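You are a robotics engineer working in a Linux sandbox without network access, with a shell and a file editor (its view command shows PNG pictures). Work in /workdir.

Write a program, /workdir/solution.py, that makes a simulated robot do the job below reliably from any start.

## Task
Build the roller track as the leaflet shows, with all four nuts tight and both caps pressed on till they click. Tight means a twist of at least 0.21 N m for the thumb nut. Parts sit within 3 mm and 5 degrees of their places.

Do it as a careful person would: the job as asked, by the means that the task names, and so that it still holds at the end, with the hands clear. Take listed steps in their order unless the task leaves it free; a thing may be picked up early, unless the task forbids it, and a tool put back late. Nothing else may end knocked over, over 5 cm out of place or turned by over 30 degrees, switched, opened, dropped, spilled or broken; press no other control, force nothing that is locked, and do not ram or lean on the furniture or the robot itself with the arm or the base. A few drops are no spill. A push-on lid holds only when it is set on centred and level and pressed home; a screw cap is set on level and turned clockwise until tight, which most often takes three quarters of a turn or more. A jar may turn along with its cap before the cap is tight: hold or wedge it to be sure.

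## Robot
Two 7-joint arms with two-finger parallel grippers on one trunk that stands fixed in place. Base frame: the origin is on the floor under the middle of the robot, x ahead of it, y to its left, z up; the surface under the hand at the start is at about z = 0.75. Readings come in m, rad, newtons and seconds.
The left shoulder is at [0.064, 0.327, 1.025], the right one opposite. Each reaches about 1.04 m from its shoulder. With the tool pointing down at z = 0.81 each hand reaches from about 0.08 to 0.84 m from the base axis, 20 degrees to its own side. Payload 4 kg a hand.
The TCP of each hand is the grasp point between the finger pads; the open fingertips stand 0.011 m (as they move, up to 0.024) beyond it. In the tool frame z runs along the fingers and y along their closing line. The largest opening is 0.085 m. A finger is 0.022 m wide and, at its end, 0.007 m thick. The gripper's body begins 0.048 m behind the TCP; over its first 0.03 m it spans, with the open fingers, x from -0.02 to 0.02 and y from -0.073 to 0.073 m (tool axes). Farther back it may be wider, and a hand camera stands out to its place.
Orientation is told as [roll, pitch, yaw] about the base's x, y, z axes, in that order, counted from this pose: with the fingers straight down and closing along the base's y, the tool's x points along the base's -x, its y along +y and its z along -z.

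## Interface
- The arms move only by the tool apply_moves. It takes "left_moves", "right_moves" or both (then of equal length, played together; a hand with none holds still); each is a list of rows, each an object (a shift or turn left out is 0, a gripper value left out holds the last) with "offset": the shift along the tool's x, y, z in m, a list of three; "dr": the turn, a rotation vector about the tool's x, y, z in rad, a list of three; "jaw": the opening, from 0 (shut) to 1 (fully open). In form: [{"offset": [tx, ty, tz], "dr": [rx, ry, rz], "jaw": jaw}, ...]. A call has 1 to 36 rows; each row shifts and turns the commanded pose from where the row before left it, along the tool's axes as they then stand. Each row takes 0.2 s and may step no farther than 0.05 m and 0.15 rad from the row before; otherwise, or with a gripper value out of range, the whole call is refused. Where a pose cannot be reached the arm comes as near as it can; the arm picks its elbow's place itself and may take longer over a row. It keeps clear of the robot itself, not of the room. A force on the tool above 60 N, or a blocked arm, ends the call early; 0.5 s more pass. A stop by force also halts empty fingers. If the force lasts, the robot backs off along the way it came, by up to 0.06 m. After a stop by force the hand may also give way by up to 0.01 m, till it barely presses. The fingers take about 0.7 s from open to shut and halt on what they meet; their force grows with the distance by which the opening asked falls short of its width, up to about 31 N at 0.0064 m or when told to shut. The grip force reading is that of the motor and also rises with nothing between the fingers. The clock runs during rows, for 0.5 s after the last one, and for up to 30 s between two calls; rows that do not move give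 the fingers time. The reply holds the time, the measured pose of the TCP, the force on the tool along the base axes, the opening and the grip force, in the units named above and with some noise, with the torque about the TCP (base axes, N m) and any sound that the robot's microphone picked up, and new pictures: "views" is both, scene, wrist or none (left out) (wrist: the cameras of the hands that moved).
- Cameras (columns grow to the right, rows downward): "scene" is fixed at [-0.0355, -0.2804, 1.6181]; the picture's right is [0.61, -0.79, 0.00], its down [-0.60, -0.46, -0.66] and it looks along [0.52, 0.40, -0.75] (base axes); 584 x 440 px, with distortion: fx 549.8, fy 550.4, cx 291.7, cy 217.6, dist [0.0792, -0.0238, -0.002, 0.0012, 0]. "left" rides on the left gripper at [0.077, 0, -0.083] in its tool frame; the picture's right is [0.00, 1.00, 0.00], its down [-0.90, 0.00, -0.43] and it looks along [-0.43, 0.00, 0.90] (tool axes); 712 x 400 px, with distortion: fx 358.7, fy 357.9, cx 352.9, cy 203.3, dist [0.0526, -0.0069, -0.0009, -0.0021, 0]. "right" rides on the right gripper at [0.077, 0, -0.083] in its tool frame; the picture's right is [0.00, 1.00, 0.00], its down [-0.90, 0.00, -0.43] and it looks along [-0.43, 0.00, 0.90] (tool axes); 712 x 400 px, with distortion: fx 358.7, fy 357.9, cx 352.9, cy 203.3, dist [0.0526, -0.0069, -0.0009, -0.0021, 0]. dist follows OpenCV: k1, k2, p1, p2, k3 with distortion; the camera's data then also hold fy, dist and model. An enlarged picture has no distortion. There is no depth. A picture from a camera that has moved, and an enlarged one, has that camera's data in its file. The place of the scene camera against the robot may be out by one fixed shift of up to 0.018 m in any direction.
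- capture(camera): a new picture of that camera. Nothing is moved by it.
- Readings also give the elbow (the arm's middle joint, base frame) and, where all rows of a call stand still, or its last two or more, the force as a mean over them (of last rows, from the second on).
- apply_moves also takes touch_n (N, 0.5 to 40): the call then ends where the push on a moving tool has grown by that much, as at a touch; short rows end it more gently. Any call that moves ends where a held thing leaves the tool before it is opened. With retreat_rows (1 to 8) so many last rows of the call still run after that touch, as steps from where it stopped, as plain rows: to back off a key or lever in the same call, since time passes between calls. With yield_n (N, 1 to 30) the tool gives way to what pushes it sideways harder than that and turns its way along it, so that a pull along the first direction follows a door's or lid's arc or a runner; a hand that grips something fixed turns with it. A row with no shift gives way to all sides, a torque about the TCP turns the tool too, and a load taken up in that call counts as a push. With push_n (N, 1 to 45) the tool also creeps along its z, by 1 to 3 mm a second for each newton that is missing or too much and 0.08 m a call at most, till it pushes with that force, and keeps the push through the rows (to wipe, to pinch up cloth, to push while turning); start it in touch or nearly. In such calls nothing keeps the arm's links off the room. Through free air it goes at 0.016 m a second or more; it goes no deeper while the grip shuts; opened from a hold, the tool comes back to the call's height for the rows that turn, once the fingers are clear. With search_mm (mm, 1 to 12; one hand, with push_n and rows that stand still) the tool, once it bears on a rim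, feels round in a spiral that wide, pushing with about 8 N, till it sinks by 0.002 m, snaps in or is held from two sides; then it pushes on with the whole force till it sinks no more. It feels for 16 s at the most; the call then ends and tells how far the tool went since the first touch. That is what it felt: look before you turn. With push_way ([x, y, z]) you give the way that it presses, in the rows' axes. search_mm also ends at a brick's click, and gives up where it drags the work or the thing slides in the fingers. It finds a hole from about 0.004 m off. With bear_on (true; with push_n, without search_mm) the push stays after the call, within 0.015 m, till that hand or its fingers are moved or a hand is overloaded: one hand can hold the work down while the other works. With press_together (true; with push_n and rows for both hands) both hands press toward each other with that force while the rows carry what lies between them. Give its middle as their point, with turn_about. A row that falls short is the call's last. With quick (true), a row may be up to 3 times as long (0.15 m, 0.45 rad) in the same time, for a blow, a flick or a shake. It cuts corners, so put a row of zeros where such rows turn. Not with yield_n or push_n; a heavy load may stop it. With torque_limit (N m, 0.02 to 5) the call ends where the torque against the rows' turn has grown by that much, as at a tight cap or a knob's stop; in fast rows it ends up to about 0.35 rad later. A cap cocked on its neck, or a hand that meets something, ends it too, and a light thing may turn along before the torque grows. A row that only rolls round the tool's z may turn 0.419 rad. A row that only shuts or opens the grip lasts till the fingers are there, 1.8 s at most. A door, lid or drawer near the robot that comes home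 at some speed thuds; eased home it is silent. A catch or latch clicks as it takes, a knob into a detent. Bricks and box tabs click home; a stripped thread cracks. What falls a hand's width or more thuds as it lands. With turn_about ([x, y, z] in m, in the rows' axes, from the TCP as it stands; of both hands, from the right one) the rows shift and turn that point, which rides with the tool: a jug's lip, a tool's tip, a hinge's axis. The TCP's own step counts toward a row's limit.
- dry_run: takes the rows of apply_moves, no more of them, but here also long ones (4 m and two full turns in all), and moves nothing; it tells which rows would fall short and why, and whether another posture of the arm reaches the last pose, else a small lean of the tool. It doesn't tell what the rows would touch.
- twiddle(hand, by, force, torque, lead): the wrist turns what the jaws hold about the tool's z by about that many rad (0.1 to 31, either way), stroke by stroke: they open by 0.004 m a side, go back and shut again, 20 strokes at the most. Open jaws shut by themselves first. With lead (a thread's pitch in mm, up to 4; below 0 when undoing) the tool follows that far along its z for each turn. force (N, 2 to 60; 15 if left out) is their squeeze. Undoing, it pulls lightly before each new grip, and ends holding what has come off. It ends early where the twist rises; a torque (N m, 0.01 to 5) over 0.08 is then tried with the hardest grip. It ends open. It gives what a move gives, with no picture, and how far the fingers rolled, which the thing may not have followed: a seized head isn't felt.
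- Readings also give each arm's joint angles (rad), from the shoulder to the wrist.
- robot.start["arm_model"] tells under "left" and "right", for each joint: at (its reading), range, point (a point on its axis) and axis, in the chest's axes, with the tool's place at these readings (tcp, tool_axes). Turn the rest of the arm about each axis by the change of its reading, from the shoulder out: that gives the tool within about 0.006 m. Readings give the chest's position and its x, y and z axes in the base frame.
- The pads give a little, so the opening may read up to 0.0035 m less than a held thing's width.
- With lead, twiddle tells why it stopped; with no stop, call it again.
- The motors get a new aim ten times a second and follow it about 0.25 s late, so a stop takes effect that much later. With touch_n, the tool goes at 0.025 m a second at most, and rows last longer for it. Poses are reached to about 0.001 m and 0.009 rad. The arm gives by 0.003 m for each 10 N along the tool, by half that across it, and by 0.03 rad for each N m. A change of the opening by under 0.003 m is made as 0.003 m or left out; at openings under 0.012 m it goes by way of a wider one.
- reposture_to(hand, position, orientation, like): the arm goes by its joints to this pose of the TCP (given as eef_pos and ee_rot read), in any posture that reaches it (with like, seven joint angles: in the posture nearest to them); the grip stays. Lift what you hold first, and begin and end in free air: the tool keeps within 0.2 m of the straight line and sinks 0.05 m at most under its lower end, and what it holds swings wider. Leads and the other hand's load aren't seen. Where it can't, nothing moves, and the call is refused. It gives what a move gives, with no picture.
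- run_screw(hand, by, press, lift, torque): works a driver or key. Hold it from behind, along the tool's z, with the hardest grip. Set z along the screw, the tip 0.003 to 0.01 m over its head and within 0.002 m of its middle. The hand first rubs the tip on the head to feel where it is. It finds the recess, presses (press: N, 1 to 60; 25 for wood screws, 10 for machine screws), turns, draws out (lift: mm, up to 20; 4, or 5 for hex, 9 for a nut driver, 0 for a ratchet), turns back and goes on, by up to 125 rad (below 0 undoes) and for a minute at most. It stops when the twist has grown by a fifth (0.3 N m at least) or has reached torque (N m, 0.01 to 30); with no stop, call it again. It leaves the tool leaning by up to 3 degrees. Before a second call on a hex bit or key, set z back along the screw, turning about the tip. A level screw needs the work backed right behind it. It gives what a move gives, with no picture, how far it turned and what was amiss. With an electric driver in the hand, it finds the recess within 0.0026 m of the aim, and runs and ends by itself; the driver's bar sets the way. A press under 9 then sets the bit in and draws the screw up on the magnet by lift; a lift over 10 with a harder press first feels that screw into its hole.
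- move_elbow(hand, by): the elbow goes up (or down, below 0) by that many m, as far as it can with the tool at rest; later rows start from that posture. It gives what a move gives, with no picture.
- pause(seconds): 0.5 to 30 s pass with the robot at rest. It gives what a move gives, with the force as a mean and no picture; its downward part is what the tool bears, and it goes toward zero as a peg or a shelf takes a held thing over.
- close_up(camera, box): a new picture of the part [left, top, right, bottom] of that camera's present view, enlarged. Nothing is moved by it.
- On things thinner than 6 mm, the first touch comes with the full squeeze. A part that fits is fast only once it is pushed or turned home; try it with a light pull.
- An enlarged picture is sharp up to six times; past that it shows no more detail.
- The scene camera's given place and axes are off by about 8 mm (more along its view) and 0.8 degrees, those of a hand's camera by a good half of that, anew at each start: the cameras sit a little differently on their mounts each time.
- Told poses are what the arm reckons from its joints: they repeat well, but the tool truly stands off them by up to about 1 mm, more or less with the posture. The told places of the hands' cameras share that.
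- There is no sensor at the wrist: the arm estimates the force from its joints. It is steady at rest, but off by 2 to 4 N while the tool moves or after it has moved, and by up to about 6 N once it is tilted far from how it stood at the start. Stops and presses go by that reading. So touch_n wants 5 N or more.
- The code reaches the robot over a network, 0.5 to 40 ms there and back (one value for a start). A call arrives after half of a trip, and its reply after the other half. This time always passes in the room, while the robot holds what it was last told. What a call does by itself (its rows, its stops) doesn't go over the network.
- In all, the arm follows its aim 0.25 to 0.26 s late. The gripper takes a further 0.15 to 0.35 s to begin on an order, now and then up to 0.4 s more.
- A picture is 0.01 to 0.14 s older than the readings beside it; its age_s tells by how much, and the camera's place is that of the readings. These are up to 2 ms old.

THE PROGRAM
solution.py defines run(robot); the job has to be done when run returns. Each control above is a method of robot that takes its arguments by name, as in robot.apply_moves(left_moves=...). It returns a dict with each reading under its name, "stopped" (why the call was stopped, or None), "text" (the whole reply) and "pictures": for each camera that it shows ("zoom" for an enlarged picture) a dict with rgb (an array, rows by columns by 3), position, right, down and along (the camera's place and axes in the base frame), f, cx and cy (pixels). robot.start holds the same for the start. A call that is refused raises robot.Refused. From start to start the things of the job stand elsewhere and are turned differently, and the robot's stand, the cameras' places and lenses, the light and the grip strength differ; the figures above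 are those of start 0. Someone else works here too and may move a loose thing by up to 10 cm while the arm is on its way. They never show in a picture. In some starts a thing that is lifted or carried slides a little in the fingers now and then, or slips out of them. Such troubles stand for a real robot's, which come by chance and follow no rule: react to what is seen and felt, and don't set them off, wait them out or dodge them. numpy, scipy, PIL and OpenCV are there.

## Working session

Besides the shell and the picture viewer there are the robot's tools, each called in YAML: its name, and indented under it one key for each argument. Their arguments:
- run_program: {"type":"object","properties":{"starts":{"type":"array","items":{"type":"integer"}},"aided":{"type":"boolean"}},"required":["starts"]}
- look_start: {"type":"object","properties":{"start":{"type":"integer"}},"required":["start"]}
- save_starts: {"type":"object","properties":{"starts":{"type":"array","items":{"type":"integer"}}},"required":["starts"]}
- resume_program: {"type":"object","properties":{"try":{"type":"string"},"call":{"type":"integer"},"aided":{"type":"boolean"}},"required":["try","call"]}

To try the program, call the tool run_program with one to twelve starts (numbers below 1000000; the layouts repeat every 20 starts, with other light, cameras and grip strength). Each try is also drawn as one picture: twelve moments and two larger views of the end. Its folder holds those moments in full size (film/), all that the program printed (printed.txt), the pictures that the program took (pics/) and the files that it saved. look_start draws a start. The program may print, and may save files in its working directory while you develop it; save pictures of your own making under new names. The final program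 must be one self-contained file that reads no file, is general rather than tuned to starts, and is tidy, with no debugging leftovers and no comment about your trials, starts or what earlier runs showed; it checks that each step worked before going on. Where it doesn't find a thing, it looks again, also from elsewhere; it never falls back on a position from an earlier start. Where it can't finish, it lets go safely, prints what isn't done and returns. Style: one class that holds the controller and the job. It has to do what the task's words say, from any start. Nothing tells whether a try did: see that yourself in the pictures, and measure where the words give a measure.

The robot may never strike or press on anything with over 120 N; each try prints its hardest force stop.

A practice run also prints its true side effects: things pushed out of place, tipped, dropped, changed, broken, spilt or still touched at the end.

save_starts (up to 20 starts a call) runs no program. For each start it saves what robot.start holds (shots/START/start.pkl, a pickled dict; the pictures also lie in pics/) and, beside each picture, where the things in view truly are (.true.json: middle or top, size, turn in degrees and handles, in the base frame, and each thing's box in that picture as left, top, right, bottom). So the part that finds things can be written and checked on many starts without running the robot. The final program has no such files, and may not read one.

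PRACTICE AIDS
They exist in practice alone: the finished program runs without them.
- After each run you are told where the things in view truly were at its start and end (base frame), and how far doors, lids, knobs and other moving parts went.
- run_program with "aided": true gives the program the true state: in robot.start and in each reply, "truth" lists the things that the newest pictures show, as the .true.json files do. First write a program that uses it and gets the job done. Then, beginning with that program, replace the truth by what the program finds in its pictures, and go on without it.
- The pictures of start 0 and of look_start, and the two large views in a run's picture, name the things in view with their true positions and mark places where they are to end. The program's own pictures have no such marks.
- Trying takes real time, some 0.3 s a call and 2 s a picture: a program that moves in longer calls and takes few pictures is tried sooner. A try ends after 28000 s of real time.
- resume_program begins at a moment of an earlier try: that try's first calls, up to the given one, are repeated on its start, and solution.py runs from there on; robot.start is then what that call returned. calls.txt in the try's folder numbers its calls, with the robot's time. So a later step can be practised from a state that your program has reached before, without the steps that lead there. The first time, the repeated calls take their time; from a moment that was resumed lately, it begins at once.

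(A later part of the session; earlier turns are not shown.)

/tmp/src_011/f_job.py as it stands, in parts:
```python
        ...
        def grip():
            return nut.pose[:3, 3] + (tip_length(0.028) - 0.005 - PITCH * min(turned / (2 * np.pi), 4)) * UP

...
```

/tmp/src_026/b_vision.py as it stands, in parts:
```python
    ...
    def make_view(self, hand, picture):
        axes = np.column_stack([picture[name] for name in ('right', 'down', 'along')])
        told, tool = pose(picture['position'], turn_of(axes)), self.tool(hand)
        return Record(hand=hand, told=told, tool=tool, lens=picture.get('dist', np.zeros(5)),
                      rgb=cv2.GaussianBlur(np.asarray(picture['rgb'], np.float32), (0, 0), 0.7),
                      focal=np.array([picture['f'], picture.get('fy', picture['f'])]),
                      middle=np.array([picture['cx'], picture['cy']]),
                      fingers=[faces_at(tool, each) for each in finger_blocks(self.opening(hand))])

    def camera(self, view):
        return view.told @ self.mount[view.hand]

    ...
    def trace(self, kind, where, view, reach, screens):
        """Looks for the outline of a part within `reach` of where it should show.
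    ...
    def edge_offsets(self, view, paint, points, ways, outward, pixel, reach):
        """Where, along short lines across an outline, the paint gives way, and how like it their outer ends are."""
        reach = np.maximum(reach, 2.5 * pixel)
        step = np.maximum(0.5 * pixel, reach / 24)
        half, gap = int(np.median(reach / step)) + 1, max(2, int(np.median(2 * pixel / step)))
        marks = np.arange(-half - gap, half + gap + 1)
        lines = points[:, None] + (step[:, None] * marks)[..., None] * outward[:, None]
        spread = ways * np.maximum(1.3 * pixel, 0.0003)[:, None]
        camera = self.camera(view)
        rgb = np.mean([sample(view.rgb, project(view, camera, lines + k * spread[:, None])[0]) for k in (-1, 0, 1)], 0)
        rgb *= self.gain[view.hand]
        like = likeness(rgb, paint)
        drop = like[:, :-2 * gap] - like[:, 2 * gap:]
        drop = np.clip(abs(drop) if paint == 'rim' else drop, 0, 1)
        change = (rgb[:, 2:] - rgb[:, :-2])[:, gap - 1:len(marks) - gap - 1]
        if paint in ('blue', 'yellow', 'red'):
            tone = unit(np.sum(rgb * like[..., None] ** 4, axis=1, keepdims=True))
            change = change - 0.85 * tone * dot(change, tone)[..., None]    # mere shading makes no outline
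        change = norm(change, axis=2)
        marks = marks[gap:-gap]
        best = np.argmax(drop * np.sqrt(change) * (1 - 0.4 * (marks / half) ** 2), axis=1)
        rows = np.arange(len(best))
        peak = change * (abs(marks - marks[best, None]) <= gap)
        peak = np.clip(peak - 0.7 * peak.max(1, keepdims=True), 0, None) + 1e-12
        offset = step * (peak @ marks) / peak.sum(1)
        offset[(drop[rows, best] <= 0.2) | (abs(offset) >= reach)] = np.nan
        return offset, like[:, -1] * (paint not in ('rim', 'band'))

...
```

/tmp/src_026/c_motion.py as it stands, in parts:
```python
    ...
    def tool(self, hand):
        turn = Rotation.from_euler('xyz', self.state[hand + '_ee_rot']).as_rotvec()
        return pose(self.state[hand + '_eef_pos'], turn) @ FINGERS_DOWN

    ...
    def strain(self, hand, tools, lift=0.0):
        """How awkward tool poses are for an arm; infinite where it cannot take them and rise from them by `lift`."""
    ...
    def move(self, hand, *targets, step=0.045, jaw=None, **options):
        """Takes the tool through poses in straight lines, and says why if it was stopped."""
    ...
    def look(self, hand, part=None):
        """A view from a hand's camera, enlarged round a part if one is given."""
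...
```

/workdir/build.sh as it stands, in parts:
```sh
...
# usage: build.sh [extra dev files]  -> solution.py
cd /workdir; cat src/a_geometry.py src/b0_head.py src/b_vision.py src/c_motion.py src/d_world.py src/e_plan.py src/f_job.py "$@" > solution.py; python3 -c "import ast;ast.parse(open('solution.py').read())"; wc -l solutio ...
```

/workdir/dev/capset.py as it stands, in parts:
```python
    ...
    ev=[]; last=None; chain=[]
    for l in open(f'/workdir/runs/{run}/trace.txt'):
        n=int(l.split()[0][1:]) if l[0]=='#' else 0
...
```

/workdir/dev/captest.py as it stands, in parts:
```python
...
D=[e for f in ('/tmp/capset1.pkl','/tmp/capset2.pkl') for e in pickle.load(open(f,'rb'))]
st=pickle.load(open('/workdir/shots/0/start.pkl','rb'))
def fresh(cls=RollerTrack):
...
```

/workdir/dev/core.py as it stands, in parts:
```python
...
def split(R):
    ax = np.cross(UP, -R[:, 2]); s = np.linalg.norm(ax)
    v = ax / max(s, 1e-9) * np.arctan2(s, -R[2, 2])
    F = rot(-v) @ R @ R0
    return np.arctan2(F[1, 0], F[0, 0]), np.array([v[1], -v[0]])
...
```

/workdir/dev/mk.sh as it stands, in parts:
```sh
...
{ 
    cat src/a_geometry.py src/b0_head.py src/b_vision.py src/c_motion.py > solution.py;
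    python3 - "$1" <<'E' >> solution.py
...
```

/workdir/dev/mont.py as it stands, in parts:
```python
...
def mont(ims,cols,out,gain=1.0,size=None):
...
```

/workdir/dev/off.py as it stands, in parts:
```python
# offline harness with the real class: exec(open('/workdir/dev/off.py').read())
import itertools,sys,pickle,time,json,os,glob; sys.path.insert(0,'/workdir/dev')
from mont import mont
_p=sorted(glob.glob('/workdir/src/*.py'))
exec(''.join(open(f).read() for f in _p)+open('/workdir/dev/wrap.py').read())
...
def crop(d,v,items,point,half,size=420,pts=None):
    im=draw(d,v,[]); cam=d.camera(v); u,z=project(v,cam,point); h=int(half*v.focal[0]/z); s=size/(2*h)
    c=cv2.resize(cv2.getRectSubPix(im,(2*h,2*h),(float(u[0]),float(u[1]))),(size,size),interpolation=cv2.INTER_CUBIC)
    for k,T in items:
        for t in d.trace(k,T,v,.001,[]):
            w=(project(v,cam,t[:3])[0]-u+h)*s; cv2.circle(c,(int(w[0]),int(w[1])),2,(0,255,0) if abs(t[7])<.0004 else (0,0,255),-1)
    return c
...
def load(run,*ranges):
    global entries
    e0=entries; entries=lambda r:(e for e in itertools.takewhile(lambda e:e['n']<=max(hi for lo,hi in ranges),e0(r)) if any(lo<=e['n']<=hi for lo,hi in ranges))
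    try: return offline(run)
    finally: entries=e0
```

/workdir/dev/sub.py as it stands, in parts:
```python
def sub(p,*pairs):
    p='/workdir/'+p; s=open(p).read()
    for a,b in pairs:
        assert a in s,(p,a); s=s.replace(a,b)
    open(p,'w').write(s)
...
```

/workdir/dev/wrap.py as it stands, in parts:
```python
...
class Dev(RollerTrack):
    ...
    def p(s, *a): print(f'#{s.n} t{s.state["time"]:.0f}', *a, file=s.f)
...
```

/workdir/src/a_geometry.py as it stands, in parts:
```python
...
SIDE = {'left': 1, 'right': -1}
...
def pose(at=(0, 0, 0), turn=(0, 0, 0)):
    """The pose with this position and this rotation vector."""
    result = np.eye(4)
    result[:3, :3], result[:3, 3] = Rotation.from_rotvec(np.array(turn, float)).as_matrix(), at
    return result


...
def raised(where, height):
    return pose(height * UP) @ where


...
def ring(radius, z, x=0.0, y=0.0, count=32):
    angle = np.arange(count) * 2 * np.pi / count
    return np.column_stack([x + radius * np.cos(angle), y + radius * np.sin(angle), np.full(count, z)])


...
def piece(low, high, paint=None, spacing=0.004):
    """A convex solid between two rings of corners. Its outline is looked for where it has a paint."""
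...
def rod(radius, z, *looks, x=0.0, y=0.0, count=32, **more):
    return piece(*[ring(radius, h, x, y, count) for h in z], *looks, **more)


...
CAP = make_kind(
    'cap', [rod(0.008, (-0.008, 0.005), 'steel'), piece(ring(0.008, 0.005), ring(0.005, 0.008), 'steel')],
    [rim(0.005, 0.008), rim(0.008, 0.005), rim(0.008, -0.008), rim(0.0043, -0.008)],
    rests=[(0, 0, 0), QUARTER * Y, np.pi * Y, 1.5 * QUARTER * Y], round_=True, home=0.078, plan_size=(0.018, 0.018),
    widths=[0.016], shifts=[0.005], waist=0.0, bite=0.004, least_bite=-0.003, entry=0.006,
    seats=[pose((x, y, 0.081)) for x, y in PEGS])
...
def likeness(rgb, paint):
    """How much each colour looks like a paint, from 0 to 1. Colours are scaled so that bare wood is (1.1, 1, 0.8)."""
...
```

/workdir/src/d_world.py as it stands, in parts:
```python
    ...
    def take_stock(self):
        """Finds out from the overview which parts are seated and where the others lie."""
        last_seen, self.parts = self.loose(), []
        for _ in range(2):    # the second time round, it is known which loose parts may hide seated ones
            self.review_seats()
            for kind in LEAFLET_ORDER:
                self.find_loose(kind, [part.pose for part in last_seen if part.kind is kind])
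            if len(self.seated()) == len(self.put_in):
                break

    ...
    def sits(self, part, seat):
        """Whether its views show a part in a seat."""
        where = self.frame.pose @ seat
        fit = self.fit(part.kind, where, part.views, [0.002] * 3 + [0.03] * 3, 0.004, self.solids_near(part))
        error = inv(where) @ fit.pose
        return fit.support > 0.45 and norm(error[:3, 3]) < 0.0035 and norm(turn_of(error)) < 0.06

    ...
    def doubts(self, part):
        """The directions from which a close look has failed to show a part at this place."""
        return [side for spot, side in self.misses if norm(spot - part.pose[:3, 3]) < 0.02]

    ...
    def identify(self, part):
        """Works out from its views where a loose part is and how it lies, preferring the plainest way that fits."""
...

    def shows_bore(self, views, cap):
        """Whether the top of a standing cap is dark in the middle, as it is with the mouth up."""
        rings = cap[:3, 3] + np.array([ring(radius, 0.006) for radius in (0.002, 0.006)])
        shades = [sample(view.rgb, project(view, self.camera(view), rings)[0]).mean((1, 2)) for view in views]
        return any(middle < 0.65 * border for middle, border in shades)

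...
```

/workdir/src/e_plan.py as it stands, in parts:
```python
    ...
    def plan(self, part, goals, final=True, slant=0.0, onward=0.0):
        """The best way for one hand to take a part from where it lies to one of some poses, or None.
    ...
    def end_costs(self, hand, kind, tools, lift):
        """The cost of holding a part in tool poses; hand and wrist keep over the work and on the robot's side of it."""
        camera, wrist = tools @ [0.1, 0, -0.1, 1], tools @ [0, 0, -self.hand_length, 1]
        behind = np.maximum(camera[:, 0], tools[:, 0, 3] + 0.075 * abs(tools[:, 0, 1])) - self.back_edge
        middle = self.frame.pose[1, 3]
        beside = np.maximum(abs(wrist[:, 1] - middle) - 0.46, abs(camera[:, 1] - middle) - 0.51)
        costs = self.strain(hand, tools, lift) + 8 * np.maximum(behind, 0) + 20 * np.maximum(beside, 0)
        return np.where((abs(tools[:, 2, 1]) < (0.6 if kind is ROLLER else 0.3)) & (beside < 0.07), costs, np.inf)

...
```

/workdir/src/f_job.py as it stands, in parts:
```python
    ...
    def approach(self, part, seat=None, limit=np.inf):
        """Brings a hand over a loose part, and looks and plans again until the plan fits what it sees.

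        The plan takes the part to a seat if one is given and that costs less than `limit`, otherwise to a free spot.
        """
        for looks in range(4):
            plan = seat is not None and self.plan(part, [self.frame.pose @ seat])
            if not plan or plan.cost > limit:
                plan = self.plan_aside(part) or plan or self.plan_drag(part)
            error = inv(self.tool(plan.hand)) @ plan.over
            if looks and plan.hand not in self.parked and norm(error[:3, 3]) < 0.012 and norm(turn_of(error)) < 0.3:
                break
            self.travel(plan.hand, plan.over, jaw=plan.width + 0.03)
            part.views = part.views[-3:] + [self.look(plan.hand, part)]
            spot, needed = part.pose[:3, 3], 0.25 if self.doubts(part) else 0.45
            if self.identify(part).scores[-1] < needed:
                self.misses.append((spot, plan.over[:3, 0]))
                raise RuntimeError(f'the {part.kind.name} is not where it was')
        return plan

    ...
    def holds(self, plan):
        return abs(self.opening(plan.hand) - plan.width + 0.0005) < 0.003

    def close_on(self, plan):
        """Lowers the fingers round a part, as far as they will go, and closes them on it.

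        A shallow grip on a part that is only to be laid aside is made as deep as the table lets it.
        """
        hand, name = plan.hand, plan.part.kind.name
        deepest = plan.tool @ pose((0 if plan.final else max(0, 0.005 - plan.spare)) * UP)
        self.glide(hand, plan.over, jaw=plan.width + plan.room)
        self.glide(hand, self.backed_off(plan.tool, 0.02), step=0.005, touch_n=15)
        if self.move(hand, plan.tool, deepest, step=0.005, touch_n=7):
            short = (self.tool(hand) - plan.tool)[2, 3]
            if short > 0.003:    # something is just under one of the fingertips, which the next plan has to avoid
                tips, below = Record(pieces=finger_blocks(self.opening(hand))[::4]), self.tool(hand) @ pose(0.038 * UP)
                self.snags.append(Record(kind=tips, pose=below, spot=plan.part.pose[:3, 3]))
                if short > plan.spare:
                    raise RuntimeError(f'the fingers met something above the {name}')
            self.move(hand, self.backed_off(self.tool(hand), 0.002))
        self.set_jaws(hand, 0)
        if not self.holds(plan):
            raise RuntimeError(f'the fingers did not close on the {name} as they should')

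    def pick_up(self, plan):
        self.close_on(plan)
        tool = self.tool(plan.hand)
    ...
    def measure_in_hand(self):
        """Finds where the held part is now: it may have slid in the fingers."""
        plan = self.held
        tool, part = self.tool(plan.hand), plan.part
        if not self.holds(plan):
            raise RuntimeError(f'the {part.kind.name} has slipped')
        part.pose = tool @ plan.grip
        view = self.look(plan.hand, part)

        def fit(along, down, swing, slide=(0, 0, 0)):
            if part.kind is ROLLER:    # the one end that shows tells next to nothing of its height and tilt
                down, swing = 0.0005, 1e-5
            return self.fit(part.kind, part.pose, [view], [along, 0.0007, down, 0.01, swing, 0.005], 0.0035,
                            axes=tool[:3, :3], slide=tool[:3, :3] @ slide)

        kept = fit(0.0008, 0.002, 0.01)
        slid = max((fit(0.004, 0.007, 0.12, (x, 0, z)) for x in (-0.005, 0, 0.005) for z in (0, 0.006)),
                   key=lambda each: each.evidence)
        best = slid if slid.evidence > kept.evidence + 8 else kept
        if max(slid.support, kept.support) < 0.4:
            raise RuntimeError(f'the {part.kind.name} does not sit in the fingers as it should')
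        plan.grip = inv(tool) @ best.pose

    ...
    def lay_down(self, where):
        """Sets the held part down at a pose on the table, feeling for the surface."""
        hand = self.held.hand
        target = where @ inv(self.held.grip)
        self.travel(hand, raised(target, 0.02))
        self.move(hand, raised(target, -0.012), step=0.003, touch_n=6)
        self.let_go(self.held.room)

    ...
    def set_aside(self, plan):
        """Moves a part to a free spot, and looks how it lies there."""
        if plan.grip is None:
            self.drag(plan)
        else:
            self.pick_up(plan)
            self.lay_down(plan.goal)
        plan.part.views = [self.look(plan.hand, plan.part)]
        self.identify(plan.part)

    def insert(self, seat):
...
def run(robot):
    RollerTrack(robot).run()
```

View /tmp/a.png

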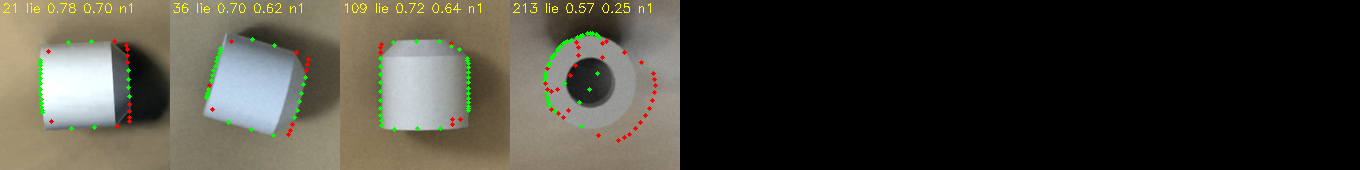

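```bash
cd /workdir && rm -rf /tmp/src_027 && cp -r src /tmp/src_027 && cat > /tmp/e3.py <<'EOF'
exec(open('/workdir/dev/sub.py').read())
sub('src/a_geometry.py',
 ("""    'cap', [rod(0.008, (-0.008, 0.005), 'steel'), piece(ring(0.008, 0.005), ring(0.005, 0.008), 'steel')],
""","""    'cap', [rod(0.008, (-0.008, 0.005), 'steel', spacing=0.0016),
            piece(ring(0.008, 0.005), ring(0.005, 0.008), 'steel', spacing=0.0016)],
"""))
sub('src/b_vision.py',
 ("""        like = likeness(rgb, paint)
        drop = like[:, :-2 * gap] - like[:, 2 * gap:]
        drop = np.clip(abs(drop) if paint == 'rim' else drop, 0, 1)
""","""        like, light = likeness(rgb, paint), likeness(rgb, 'rim')
        drop, contrast = like[:, :-2 * gap] - like[:, 2 * gap:], abs(light[:, :-2 * gap] - light[:, 2 * gap:])
        if paint == 'steel' and np.median(pixel) < 0.0003:    # from near by, faces that mirror the dark show too
            drop = np.maximum(drop, np.minimum(contrast, 1) / 2)
        drop = np.clip(contrast if paint == 'rim' else drop, 0, 1)
"""))
sub('src/f_job.py',
 ("""            part.views = part.views[-3:] + [self.look(plan.hand, part)]
            spot, needed = part.pose[:3, 3], 0.25 if self.doubts(part) else 0.45
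            if self.identify(part).scores[-1] < needed:
""","""            spot, needed = part.pose[:3, 3], 0.25 if self.doubts(part) else 0.45
            if self.look_closer(plan.hand, part) < needed:
"""),
 ("""        plan.part.views = [self.look(plan.hand, plan.part)]
        self.identify(plan.part)
""","""        plan.part.views = []
        self.look_closer(plan.hand, plan.part)
"""),
 ("self.move(hand, raised(target, -0.012), step=0.003, touch_n=6)","self.move(hand, raised(target, -0.012), step=0.002, touch_n=6)"))
sub('src/d_world.py',
 ("""    def shows_bore(""","""    def look_closer(self, hand, part):
        \"\"\"Adds a close look to what is known of a loose part, and tells how well the part shows in it.\"\"\"
        part.views = part.views[-3:] + [self.look(hand, part)]
        score = self.identify(part).scores[-1]
        if part.kind is CAP and score < 0.72 and len(part.views) > 1:    # it may have rolled, and is a blur from afar
            part.views = part.views[-1:]
            score = self.identify(part).scores[-1]
        return score

    def shows_bore("""))
sub('src/e_plan.py',
 ("""        behind = np.maximum(camera[:, 0], tools[:, 0, 3] + 0.075 * abs(tools[:, 0, 1])) - self.back_edge
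""","""        knuckles = tools[:, 0] @ [0, 0, -0.045, 1] + 0.075 * abs(tools[:, 0, 1])
        behind = np.maximum(camera[:, 0], knuckles) - self.back_edge
"""),
 ("""        costs = self.strain(hand, tools, lift) + 8 * np.maximum(behind, 0) + 20 * np.maximum(beside, 0)
""","""        costs = self.strain(hand, tools, lift) + 8 * np.maximum(behind, 0) + 40 * np.maximum(behind - 0.14, 0)
        costs += 20 * np.maximum(beside, 0)
"""))
EOF
python3 /tmp/e3.py; awk 'length>120' src/*.py
cat > /tmp/c1.py <<'EOF'
exec(open('/workdir/dev/off.py').read())
import re
def module(folder):
    G={}; exec(''.join(open(f).read() for f in sorted(glob.glob(folder+'/*.py'))),G); return G
M=[module('/tmp/src_027'),module('/workdir/src')]
st=pickle.load(open('/workdir/shots/0/start.pkl','rb'))
def mk(G,v):
    d=G['RollerTrack'](Record(start=st)); w=v.state['world']; K={k.name:k for k in G['LEAFLET_ORDER']}
    d.state=v.state; d.mount=w['mount']; d.gain=w['gain']; d.surface=w['surface']; d.calibrated=set(SIDE); d.frame=Record(kind=G['FRAME'],pose=w['frame'])
    d.parts=[Record(kind=K[n],pose=p,seat=s,home=False,turned=0,views=[]) for n,p,s in w['parts']]; h=w['held']
    d.held=h and Record(hand=h[1],grip=h[2].copy(),width=K[h[0]].widths[0],part=Record(kind=K[h[0]])); d.look=lambda *a:v; return d
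for run in sys.argv[1:]:
    ev=[(int(l.split()[0][1:]),l.split()[2],l.split()[3]) for l in open(f'runs/{run}/trace.txt') if re.search(r' (inhand|confirm) .* cap \[',l)]
    if not ev: continue
    _,V=load(run,*[(n,n) for n,*_ in ev]); N={v.n:v for v in V}; out=[]
    for n,what,res in ev:
        v=N[n]; row=[]
        for G in M:
            d=mk(G,v); fits=[]; f0=d.fit; d.fit=lambda *a,**k:(fits.append(f0(*a,**k)) or fits[-1])
            if what=='inhand':
                try: d.measure_in_hand()
                except RuntimeError: pass
                row.append((d.held.grip[:3,3]*1e3,max(f.support for f in fits)))
            else:
                caps=[p for p in d.parts if p.kind is G['CAP'] and p.seat is not None]; part=caps[-1]; part.views=[v]
                r=d.sits(part,part.seat); s=fits[-1].support
                e=part.seat@pose((-np.sign(part.seat[0,3])*.025,0,0)); d.sits(part,e); row.append((r,s,fits[-1].support))
        if what=='inhand': out.append('H %.2f>%.2f d%s'%(row[0][1],row[1][1],np.round(row[1][0]-row[0][0],1)))
        else: out.append('C%d%d %.2f>%.2f (%.2f>%.2f)'%(row[0][0],row[1][0],row[0][1],row[1][1],row[0][2],row[1][2]))
    print(run[4:],' | '.join(out).replace('  ',' '),flush=True)
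EOF
export OMP_NUM_THREADS=1; (python3 /tmp/c1.py $(cd runs; ls -d 024_*) > /tmp/o1 2>&1 & python3 /tmp/c1.py 027_start1000 027_start1007 027_start1002 027_start1018 $(cd runs; ls -d 022_* | head -6) > /tmp/o2 2>&1; wait); cat /tmp/o1 /tmp/o2
```

```text
start120 H 0.74>0.86 d[-0.1 -0.  0.1] | C11 0.85>0.87 (0.05>0.11) | H 0.70>0.87 d[-0.1 -0.1 0.1] | C11 0.88>0.89 (0.04>0.13)
start122 H 0.63>0.83 d[-0.4 0.4 0.5] | C11 0.90>0.91 (0.13>0.32) | H 0.75>0.84 d[-0.2 0.1 0.3] | C11 0.86>0.87 (0.07>0.25)
start124 H 0.65>0.77 d[-0. -0.  0.1] | C11 0.84>0.86 (0.11>0.28) | H 0.73>0.76 d[ 0. 0. -0.] | C11 0.86>0.87 (0.06>0.21)
start126 H 0.70>0.83 d[-0.1 0.1 0.1] | C11 0.88>0.89 (0.05>0.21) | H 0.75>0.82 d[-0.1 -0.  0.1] | C11 0.89>0.90 (0.04>0.09)
start128 H 0.63>0.88 d[-0.1 0.1 0.1] | C11 0.86>0.87 (0.04>0.15) | H 0.71>0.80 d[-0.  0.  0.1] | C11 0.89>0.90 (0.04>0.11)
start132 H 0.59>0.81 d[ 0.1 0. -0.3] | C11 0.91>0.92 (0.06>0.15) | H 0.65>0.86 d[-0.2 -0.2 0.2] | C11 0.89>0.90 (0.05>0.08)
start133 H 0.35>0.43 d[0. 0.6 2.7] | H 0.72>0.86 d[-0.6 0.4 0.7] | C11 0.87>0.89 (0.07>0.13) | H 0.82>0.92 d[-0. -0. 0.] | C11 0.88>0.89 (0.07>0.13)
start134 H 0.63>0.69 d[-0.1 0.  0.1] | C11 0.86>0.88 (0.05>0.22) | H 0.64>0.86 d[-0.1 0.1 0.1] | C11 0.84>0.86 (0.05>0.14)
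start135 H 0.70>0.77 d[ 0. -0. -0.] | C11 0.89>0.90 (0.18>0.38) | H 0.70>0.86 d[-0.1 0.1 0.1] | C11 0.86>0.87 (0.04>0.11) | C11 0.86>0.88 (0.14>0.20)
start136 H 0.64>0.79 d[-0.2 -0.1 0.3] | C11 0.86>0.88 (0.13>0.23) | H 0.73>0.87 d[-0.1 -0.  0.1] | C11 0.86>0.88 (0.06>0.17)
start137 H 0.74>0.85 d[-0. 0. 0.] | C11 0.88>0.89 (0.05>0.23) | H 0.75>0.85 d[-0.2 0.2 0.3] | C11 0.86>0.88 (0.05>0.14)
start139 H 0.81>0.88 d[-0.  0.  0.1] | C11 0.86>0.88 (0.07>0.30)
start1000 H 0.60>0.65 d[-3.6 0.2 4.1] | H 0.65>0.62 d[ 14.7  0.6 -15.3] | H 0.64>0.64 d[-0.3 0.8 0.5] | H 0.66>0.76 d[-0. -0.2 0. ] | H 0.63>0.69 d[-0.2 0.6 0.2] | C00 0.15>0.31 (0.06>0.20) | H 0.54>0.69 d[ 0.2 -1.4 -0.1] | C00 0.13>0.19 (0.07>0.16) | H 0.53>0.77 d[-0.1 -0.2 0.1] | C11 0.89>0.91 (0.04>0.05) | H 0.66>0.83 d[-0.1 0.  0.1] | C11 0.90>0.91 (0.07>0.06)
start1007 H 0.66>0.70 d[ 0. -0.1 0.1] | C11 0.88>0.89 (0.17>0.23)
start1002 H 0.72>0.86 d[-0.2 0.2 0.2] | C11 0.90>0.91 (0.15>0.28) | H 0.70>0.77 d[ 0. -0. -0.1] | C11 0.90>0.91 (0.07>0.17)
start1018 H 0.58>0.83 d[-0.3 0.2 0.3] | C11 0.87>0.89 (0.06>0.05) | H 0.68>0.82 d[-0.2 0.2 0.3] | C11 0.88>0.89 (0.06>0.06)
start100 H 0.83>0.84 d[-0.1 0.  0.2] | C11 0.90>0.91 (0.03>0.13) | H 0.68>0.84 d[-0.1 0.1 0.1] | C11 0.85>0.87 (0.05>0.09)
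start101 H 0.73>0.80 d[-0.  0.  0.1] | C11 0.88>0.89 (0.04>0.15) | H 0.75>0.88 d[-0. -0. 0.] | C11 0.87>0.88 (0.06>0.14)
start102 H 0.64>0.78 d[ 0. -0. -0.1] | C11 0.88>0.89 (0.07>0.11) | H 0.77>0.82 d[-0. -0.  0.1] | C11 0.87>0.88 (0.04>0.25)
start103 H 0.82>0.84 d[-0.  0.  0.1] | C11 0.90>0.91 (0.04>0.14) | H 0.67>0.69 d[ 18.7 -0.3 -22.5] | C11 0.90>0.91 (0.05>0.12)
start105 H 0.75>0.84 d[-0. 0. 0.] | C11 0.87>0.89 (0.06>0.21) | H 0.74>0.81 d[-0.  0.  0.1] | C11 0.87>0.89 (0.03>0.14)
```

```bash
cd /workdir && cat > /tmp/c2.py <<'EOF'
src=open('/tmp/c1.py').read(); exec(src[:src.index('for run in sys.argv')])
ims=[]
for run,k in (('022_start103',1),('024_start133',0),('022_start102',0),('027_start1007',0)):
    n=[int(l.split()[0][1:]) for l in open(f'runs/{run}/trace.txt') if re.search(r' (inhand) .* cap \[',l)][k]
    _,V=load(run,(n,n)); v=V[-1]
    for G in M:
        d=mk(G,v); fits=[]; f0=d.fit; d.fit=lambda *a,**k:(fits.append(f0(*a,**k)) or fits[-1]); g0=d.held.grip.copy()
        try: d.measure_in_hand()
        except RuntimeError: pass
        print(run,g0[:3,3]*1e3,[('%.2f %.0f'%(f.support,f.evidence),((inv(v.tool)@f.pose)[[0,2],3]*1e3).round().tolist()) for f in fits])
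        ims.append(crop(d,v,[(G['CAP'],v.tool@d.held.grip)],(v.tool@g0)[:3,3],.018,300))
mont(ims,4,'/tmp/a.png')
EOF
python3 /tmp/c2.py
```

```text
022_start103 [ 0.4367  0.     20.4889] [('0.56 6', [-0.0, 23.0]), ('0.66 13', [-4.0, 29.0]), ('0.66 13', [-4.0, 29.0]), ('0.67 14', [-4.0, 28.0]), ('0.60 9', [8.0, 14.0]), ('0.58 8', [8.0, 14.0]), ('0.43 -2', [5.0, 19.0])]
022_start103 [ 0.4367  0.     20.4889] [('0.57 7', [-0.0, 23.0]), ('0.69 16', [-3.0, 27.0]), ('0.69 16', [-4.0, 28.0]), ('0.69 16', [-4.0, 29.0]), ('0.66 17', [18.0, 0.0]), ('0.66 16', [18.0, 1.0]), ('0.30 -14', [3.0, 33.0])]
024_start133 [ 0.1887 -0.     20.6572] [('0.35 -6', [0.0, 23.0]), ('0.32 -7', [2.0, 16.0]), ('0.33 -7', [-1.0, 26.0]), ('0.31 -8', [-2.0, 26.0]), ('0.29 -9', [0.0, 25.0]), ('0.32 -8', [-2.0, 30.0]), ('0.21 -15', [3.0, 30.0])]
024_start133 [ 0.1887 -0.     20.6572] [('0.43 -2', [0.0, 23.0]), ('0.41 -2', [3.0, 14.0]), ('0.38 -4', [-2.0, 24.0]), ('0.41 -3', [1.0, 21.0]), ('0.37 -5', [-2.0, 30.0]), ('0.43 -2', [-0.0, 29.0]), ('0.39 -6', [3.0, 31.0])]
022_start102 [ 0.3797 -0.     20.783 ] [('0.59 7', [1.0, 20.0]), ('0.47 0', [2.0, 19.0]), ('0.63 9', [2.0, 19.0]), ('0.64 10', [2.0, 19.0]), ('0.37 -6', [8.0, 14.0]), ('0.39 -6', [8.0, 13.0]), ('0.36 -8', [8.0, 23.0])]
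022_start102 [ 0.3797 -0.     20.783 ] [('0.76 17', [1.0, 20.0]), ('0.77 16', [2.0, 19.0]), ('0.78 17', [2.0, 19.0]), ('0.77 16', [2.0, 19.0]), ('0.68 19', [18.0, 2.0]), ('0.67 18', [19.0, 2.0]), ('0.49 1', [8.0, 24.0])]
027_start1007 [-0.2169 -0.     19.9939] [('0.62 10', [1.0, 19.0]), ('0.43 -2', [-3.0, 23.0]), ('0.64 11', [3.0, 16.0]), ('0.66 12', [3.0, 16.0]), ('0.64 11', [3.0, 16.0]), ('0.58 8', [8.0, 12.0]), ('0.44 -2', [8.0, 22.0])]
027_start1007 [-0.2169 -0.     19.9939] [('0.66 13', [1.0, 19.0]), ('0.26 -16', [7.0, 1.0]), ('0.70 16', [3.0, 16.0]), ('0.69 15', [3.0, 17.0]), ('0.69 15', [3.0, 17.0]), ('0.67 17', [18.0, 2.0]), ('0.49 2', [13.0, 16.0])]
```

View /tmp/a.png

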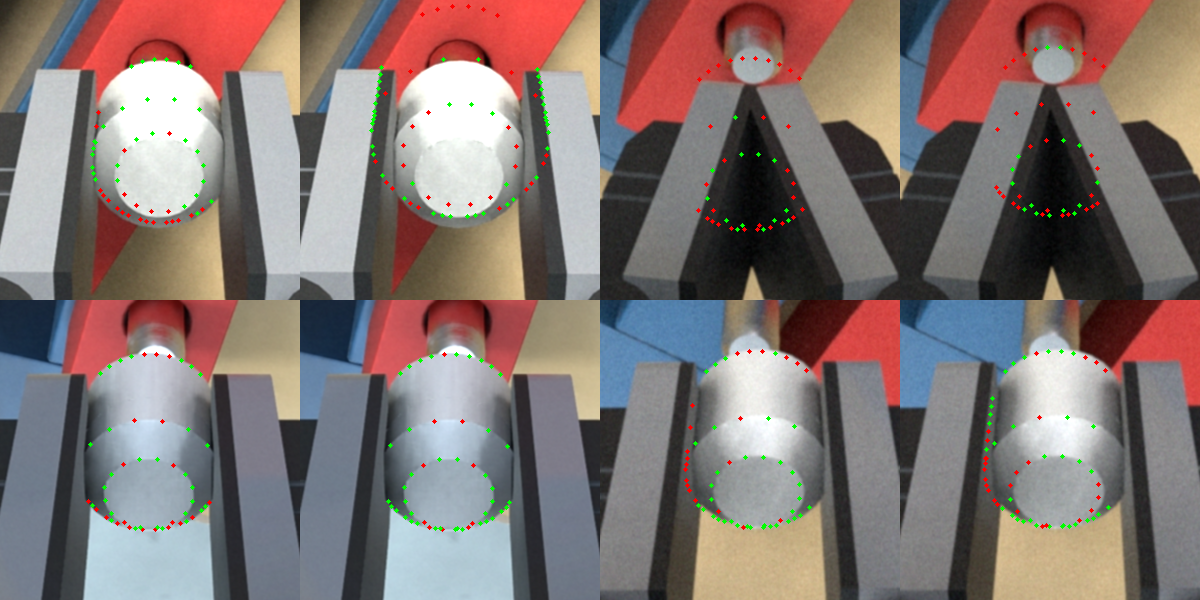

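```bash
cd /workdir && cat > /tmp/e4.py <<'EOF'
exec(open('/workdir/dev/sub.py').read())
sub('src/b_vision.py',
 ("        if paint == 'steel' and np.median(pixel) < 0.0003:    # from near by, faces that mirror the dark show too\n",
  "        if paint == 'steel' and view.uncluttered:    # there, faces that mirror the dark can be told too\n"),
 ("lens=picture.get('dist', np.zeros(5)),\n","lens=picture.get('dist', np.zeros(5)), uncluttered=False,\n"))
sub('src/d_world.py',
 ("""        part.views = part.views[-3:] + [self.look(hand, part)]
""","""        part.views = part.views[-3:] + [self.look(hand, part)]
        part.views[-1].uncluttered = True
"""))
sub('src/f_job.py',
 ("""        if not self.holds(plan):
            raise RuntimeError(f'the {part.kind.name} has slipped')
        part.pose = tool @ plan.grip
        view = self.look(plan.hand, part)
""","""        part.pose = tool @ plan.grip
        view = self.look(plan.hand, part)
        if not self.holds(plan):
            raise RuntimeError(f'the {part.kind.name} has slipped')
"""))
EOF
python3 /tmp/e4.py; awk 'length>120' src/*.py
export OMP_NUM_THREADS=1; (python3 /tmp/c1.py $(cd runs; ls -d 024_* 018_* ) > /tmp/o1 2>&1 & python3 /tmp/c1.py $(cd runs; ls -d 022_* 027_*) > /tmp/o2 2>&1; wait); cat /tmp/o1 /tmp/o2 | python3 -c "
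import sys,re,numpy as np
H=[];C=[]
for l in sys.stdin:
    for m in re.finditer(r'H (\S+)>(\S+) d\[(.*?)\]',l):
        d=np.array(m[3].split(),float); H.append((float(m[1]),float(m[2]),abs(d).max()))
        if abs(d).max()>.6: print(l.split()[0],m[0])
    for m in re.finditer(r'C(\d)(\d) (\S+)>(\S+) \((\S+)>(\S+)\)',l): C.append([float(x) for x in m.groups()])
    if 'Error' in l: print(l)
H=np.array(H);C=np.array(C); print(len(H),np.percentile(H,[0,5,50,100],axis=0).round(2)); print((C[:,0]!=C[:,1]).sum(),np.percentile(C[C[:,0]>0,2:],[0,50,100],axis=0))"
```

```text
start132 H 0.59>0.60 d[-5.7 0.  8.9]
start103 H 0.67>0.69 d[-3.4 -0.2 5.3]
97 [[0.35 0.35 0.  ]
 [0.58 0.53 0.  ]
 [0.7  0.71 0.  ]
 [0.83 0.84 8.9 ]]
0 [[0.82 0.84 0.01 0.01]
 [0.88 0.89 0.06 0.05]
 [0.94 0.95 0.23 0.24]]
```

```bash
cd /workdir; ls; wc -l src/*.py; cat build.sh; cat /tmp/c1.py; ls runs 2>/dev/null | tail -5
```

```text
build.sh
dev
pics
runs
shots
solution.py
src
start0
  295 src/a_geometry.py
   24 src/b0_head.py
  170 src/b_vision.py
  135 src/c_motion.py
  238 src/d_world.py
  206 src/e_plan.py
  325 src/f_job.py
 1393 total
#!/bin/bash
# usage: build.sh [extra dev files]  -> solution.py
cd /workdir; cat src/a_geometry.py src/b0_head.py src/b_vision.py src/c_motion.py src/d_world.py src/e_plan.py src/f_job.py "$@" > solution.py; python3 -c "import ast;ast.parse(open('solution.py').read())"; wc -l solution.py
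exec(open('/workdir/dev/off.py').read())
import re
def module(folder):
    G={}; exec(''.join(open(f).read() for f in sorted(glob.glob(folder+'/*.py'))),G); return G
M=[module('/tmp/src_027'),module('/workdir/src')]
st=pickle.load(open('/workdir/shots/0/start.pkl','rb'))
def mk(G,v):
    d=G['RollerTrack'](Record(start=st)); w=v.state['world']; K={k.name:k for k in G['LEAFLET_ORDER']}
    d.state=v.state; d.mount=w['mount']; d.gain=w['gain']; d.surface=w['surface']; d.calibrated=set(SIDE); d.frame=Record(kind=G['FRAME'],pose=w['frame'])
    d.parts=[Record(kind=K[n],pose=p,seat=s,home=False,turned=0,views=[]) for n,p,s in w['parts']]; h=w['held']
    d.held=h and Record(hand=h[1],grip=h[2].copy(),width=K[h[0]].widths[0],part=Record(kind=K[h[0]])); d.look=lambda *a:v; return d
for run in sys.argv[1:]:
    ev=[(int(l.split()[0][1:]),l.split()[2],l.split()[3]) for l in open(f'runs/{run}/trace.txt') if re.search(r' (inhand|confirm) .* cap \[',l)]
    if not ev: continue
    _,V=load(run,*[(n,n) for n,*_ in ev]); N={v.n:v for v in V}; out=[]
    for n,what,res in ev:
        v=N[n]; row=[]
        for G in M:
            d=mk(G,v); fits=[]; f0=d.fit; d.fit=lambda *a,**k:(fits.append(f0(*a,**k)) or fits[-1])
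            if what=='inhand':
                try: d.measure_in_hand()
                except RuntimeError: pass
                row.append((d.held.grip[:3,3]*1e3,max(f.support for f in fits)))
            else:
                caps=[p for p in d.parts if p.kind is G['CAP'] and p.seat is not None]; part=caps[-1]; part.views=[v]
                r=d.sits(part,part.seat); s=fits[-1].support
                e=part.seat@pose((-np.sign(part.seat[0,3])*.025,0,0)); d.sits(part,e); row.append((r,s,fits[-1].support))
        if what=='inhand': out.append('H %.2f>%.2f d%s'%(row[0][1],row[1][1],np.round(row[1][0]-row[0][0],1)))
        else: out.append('C%d%d %.2f>%.2f (%.2f>%.2f)'%(row[0][0],row[1][0],row[0][1],row[1][1],row[0][2],row[1][2]))
    print(run[4:],' | '.join(out).replace('  ',' '),flush=True)
027_start1039
027_start1059
027_start1079
027_start1099
027_start139
```

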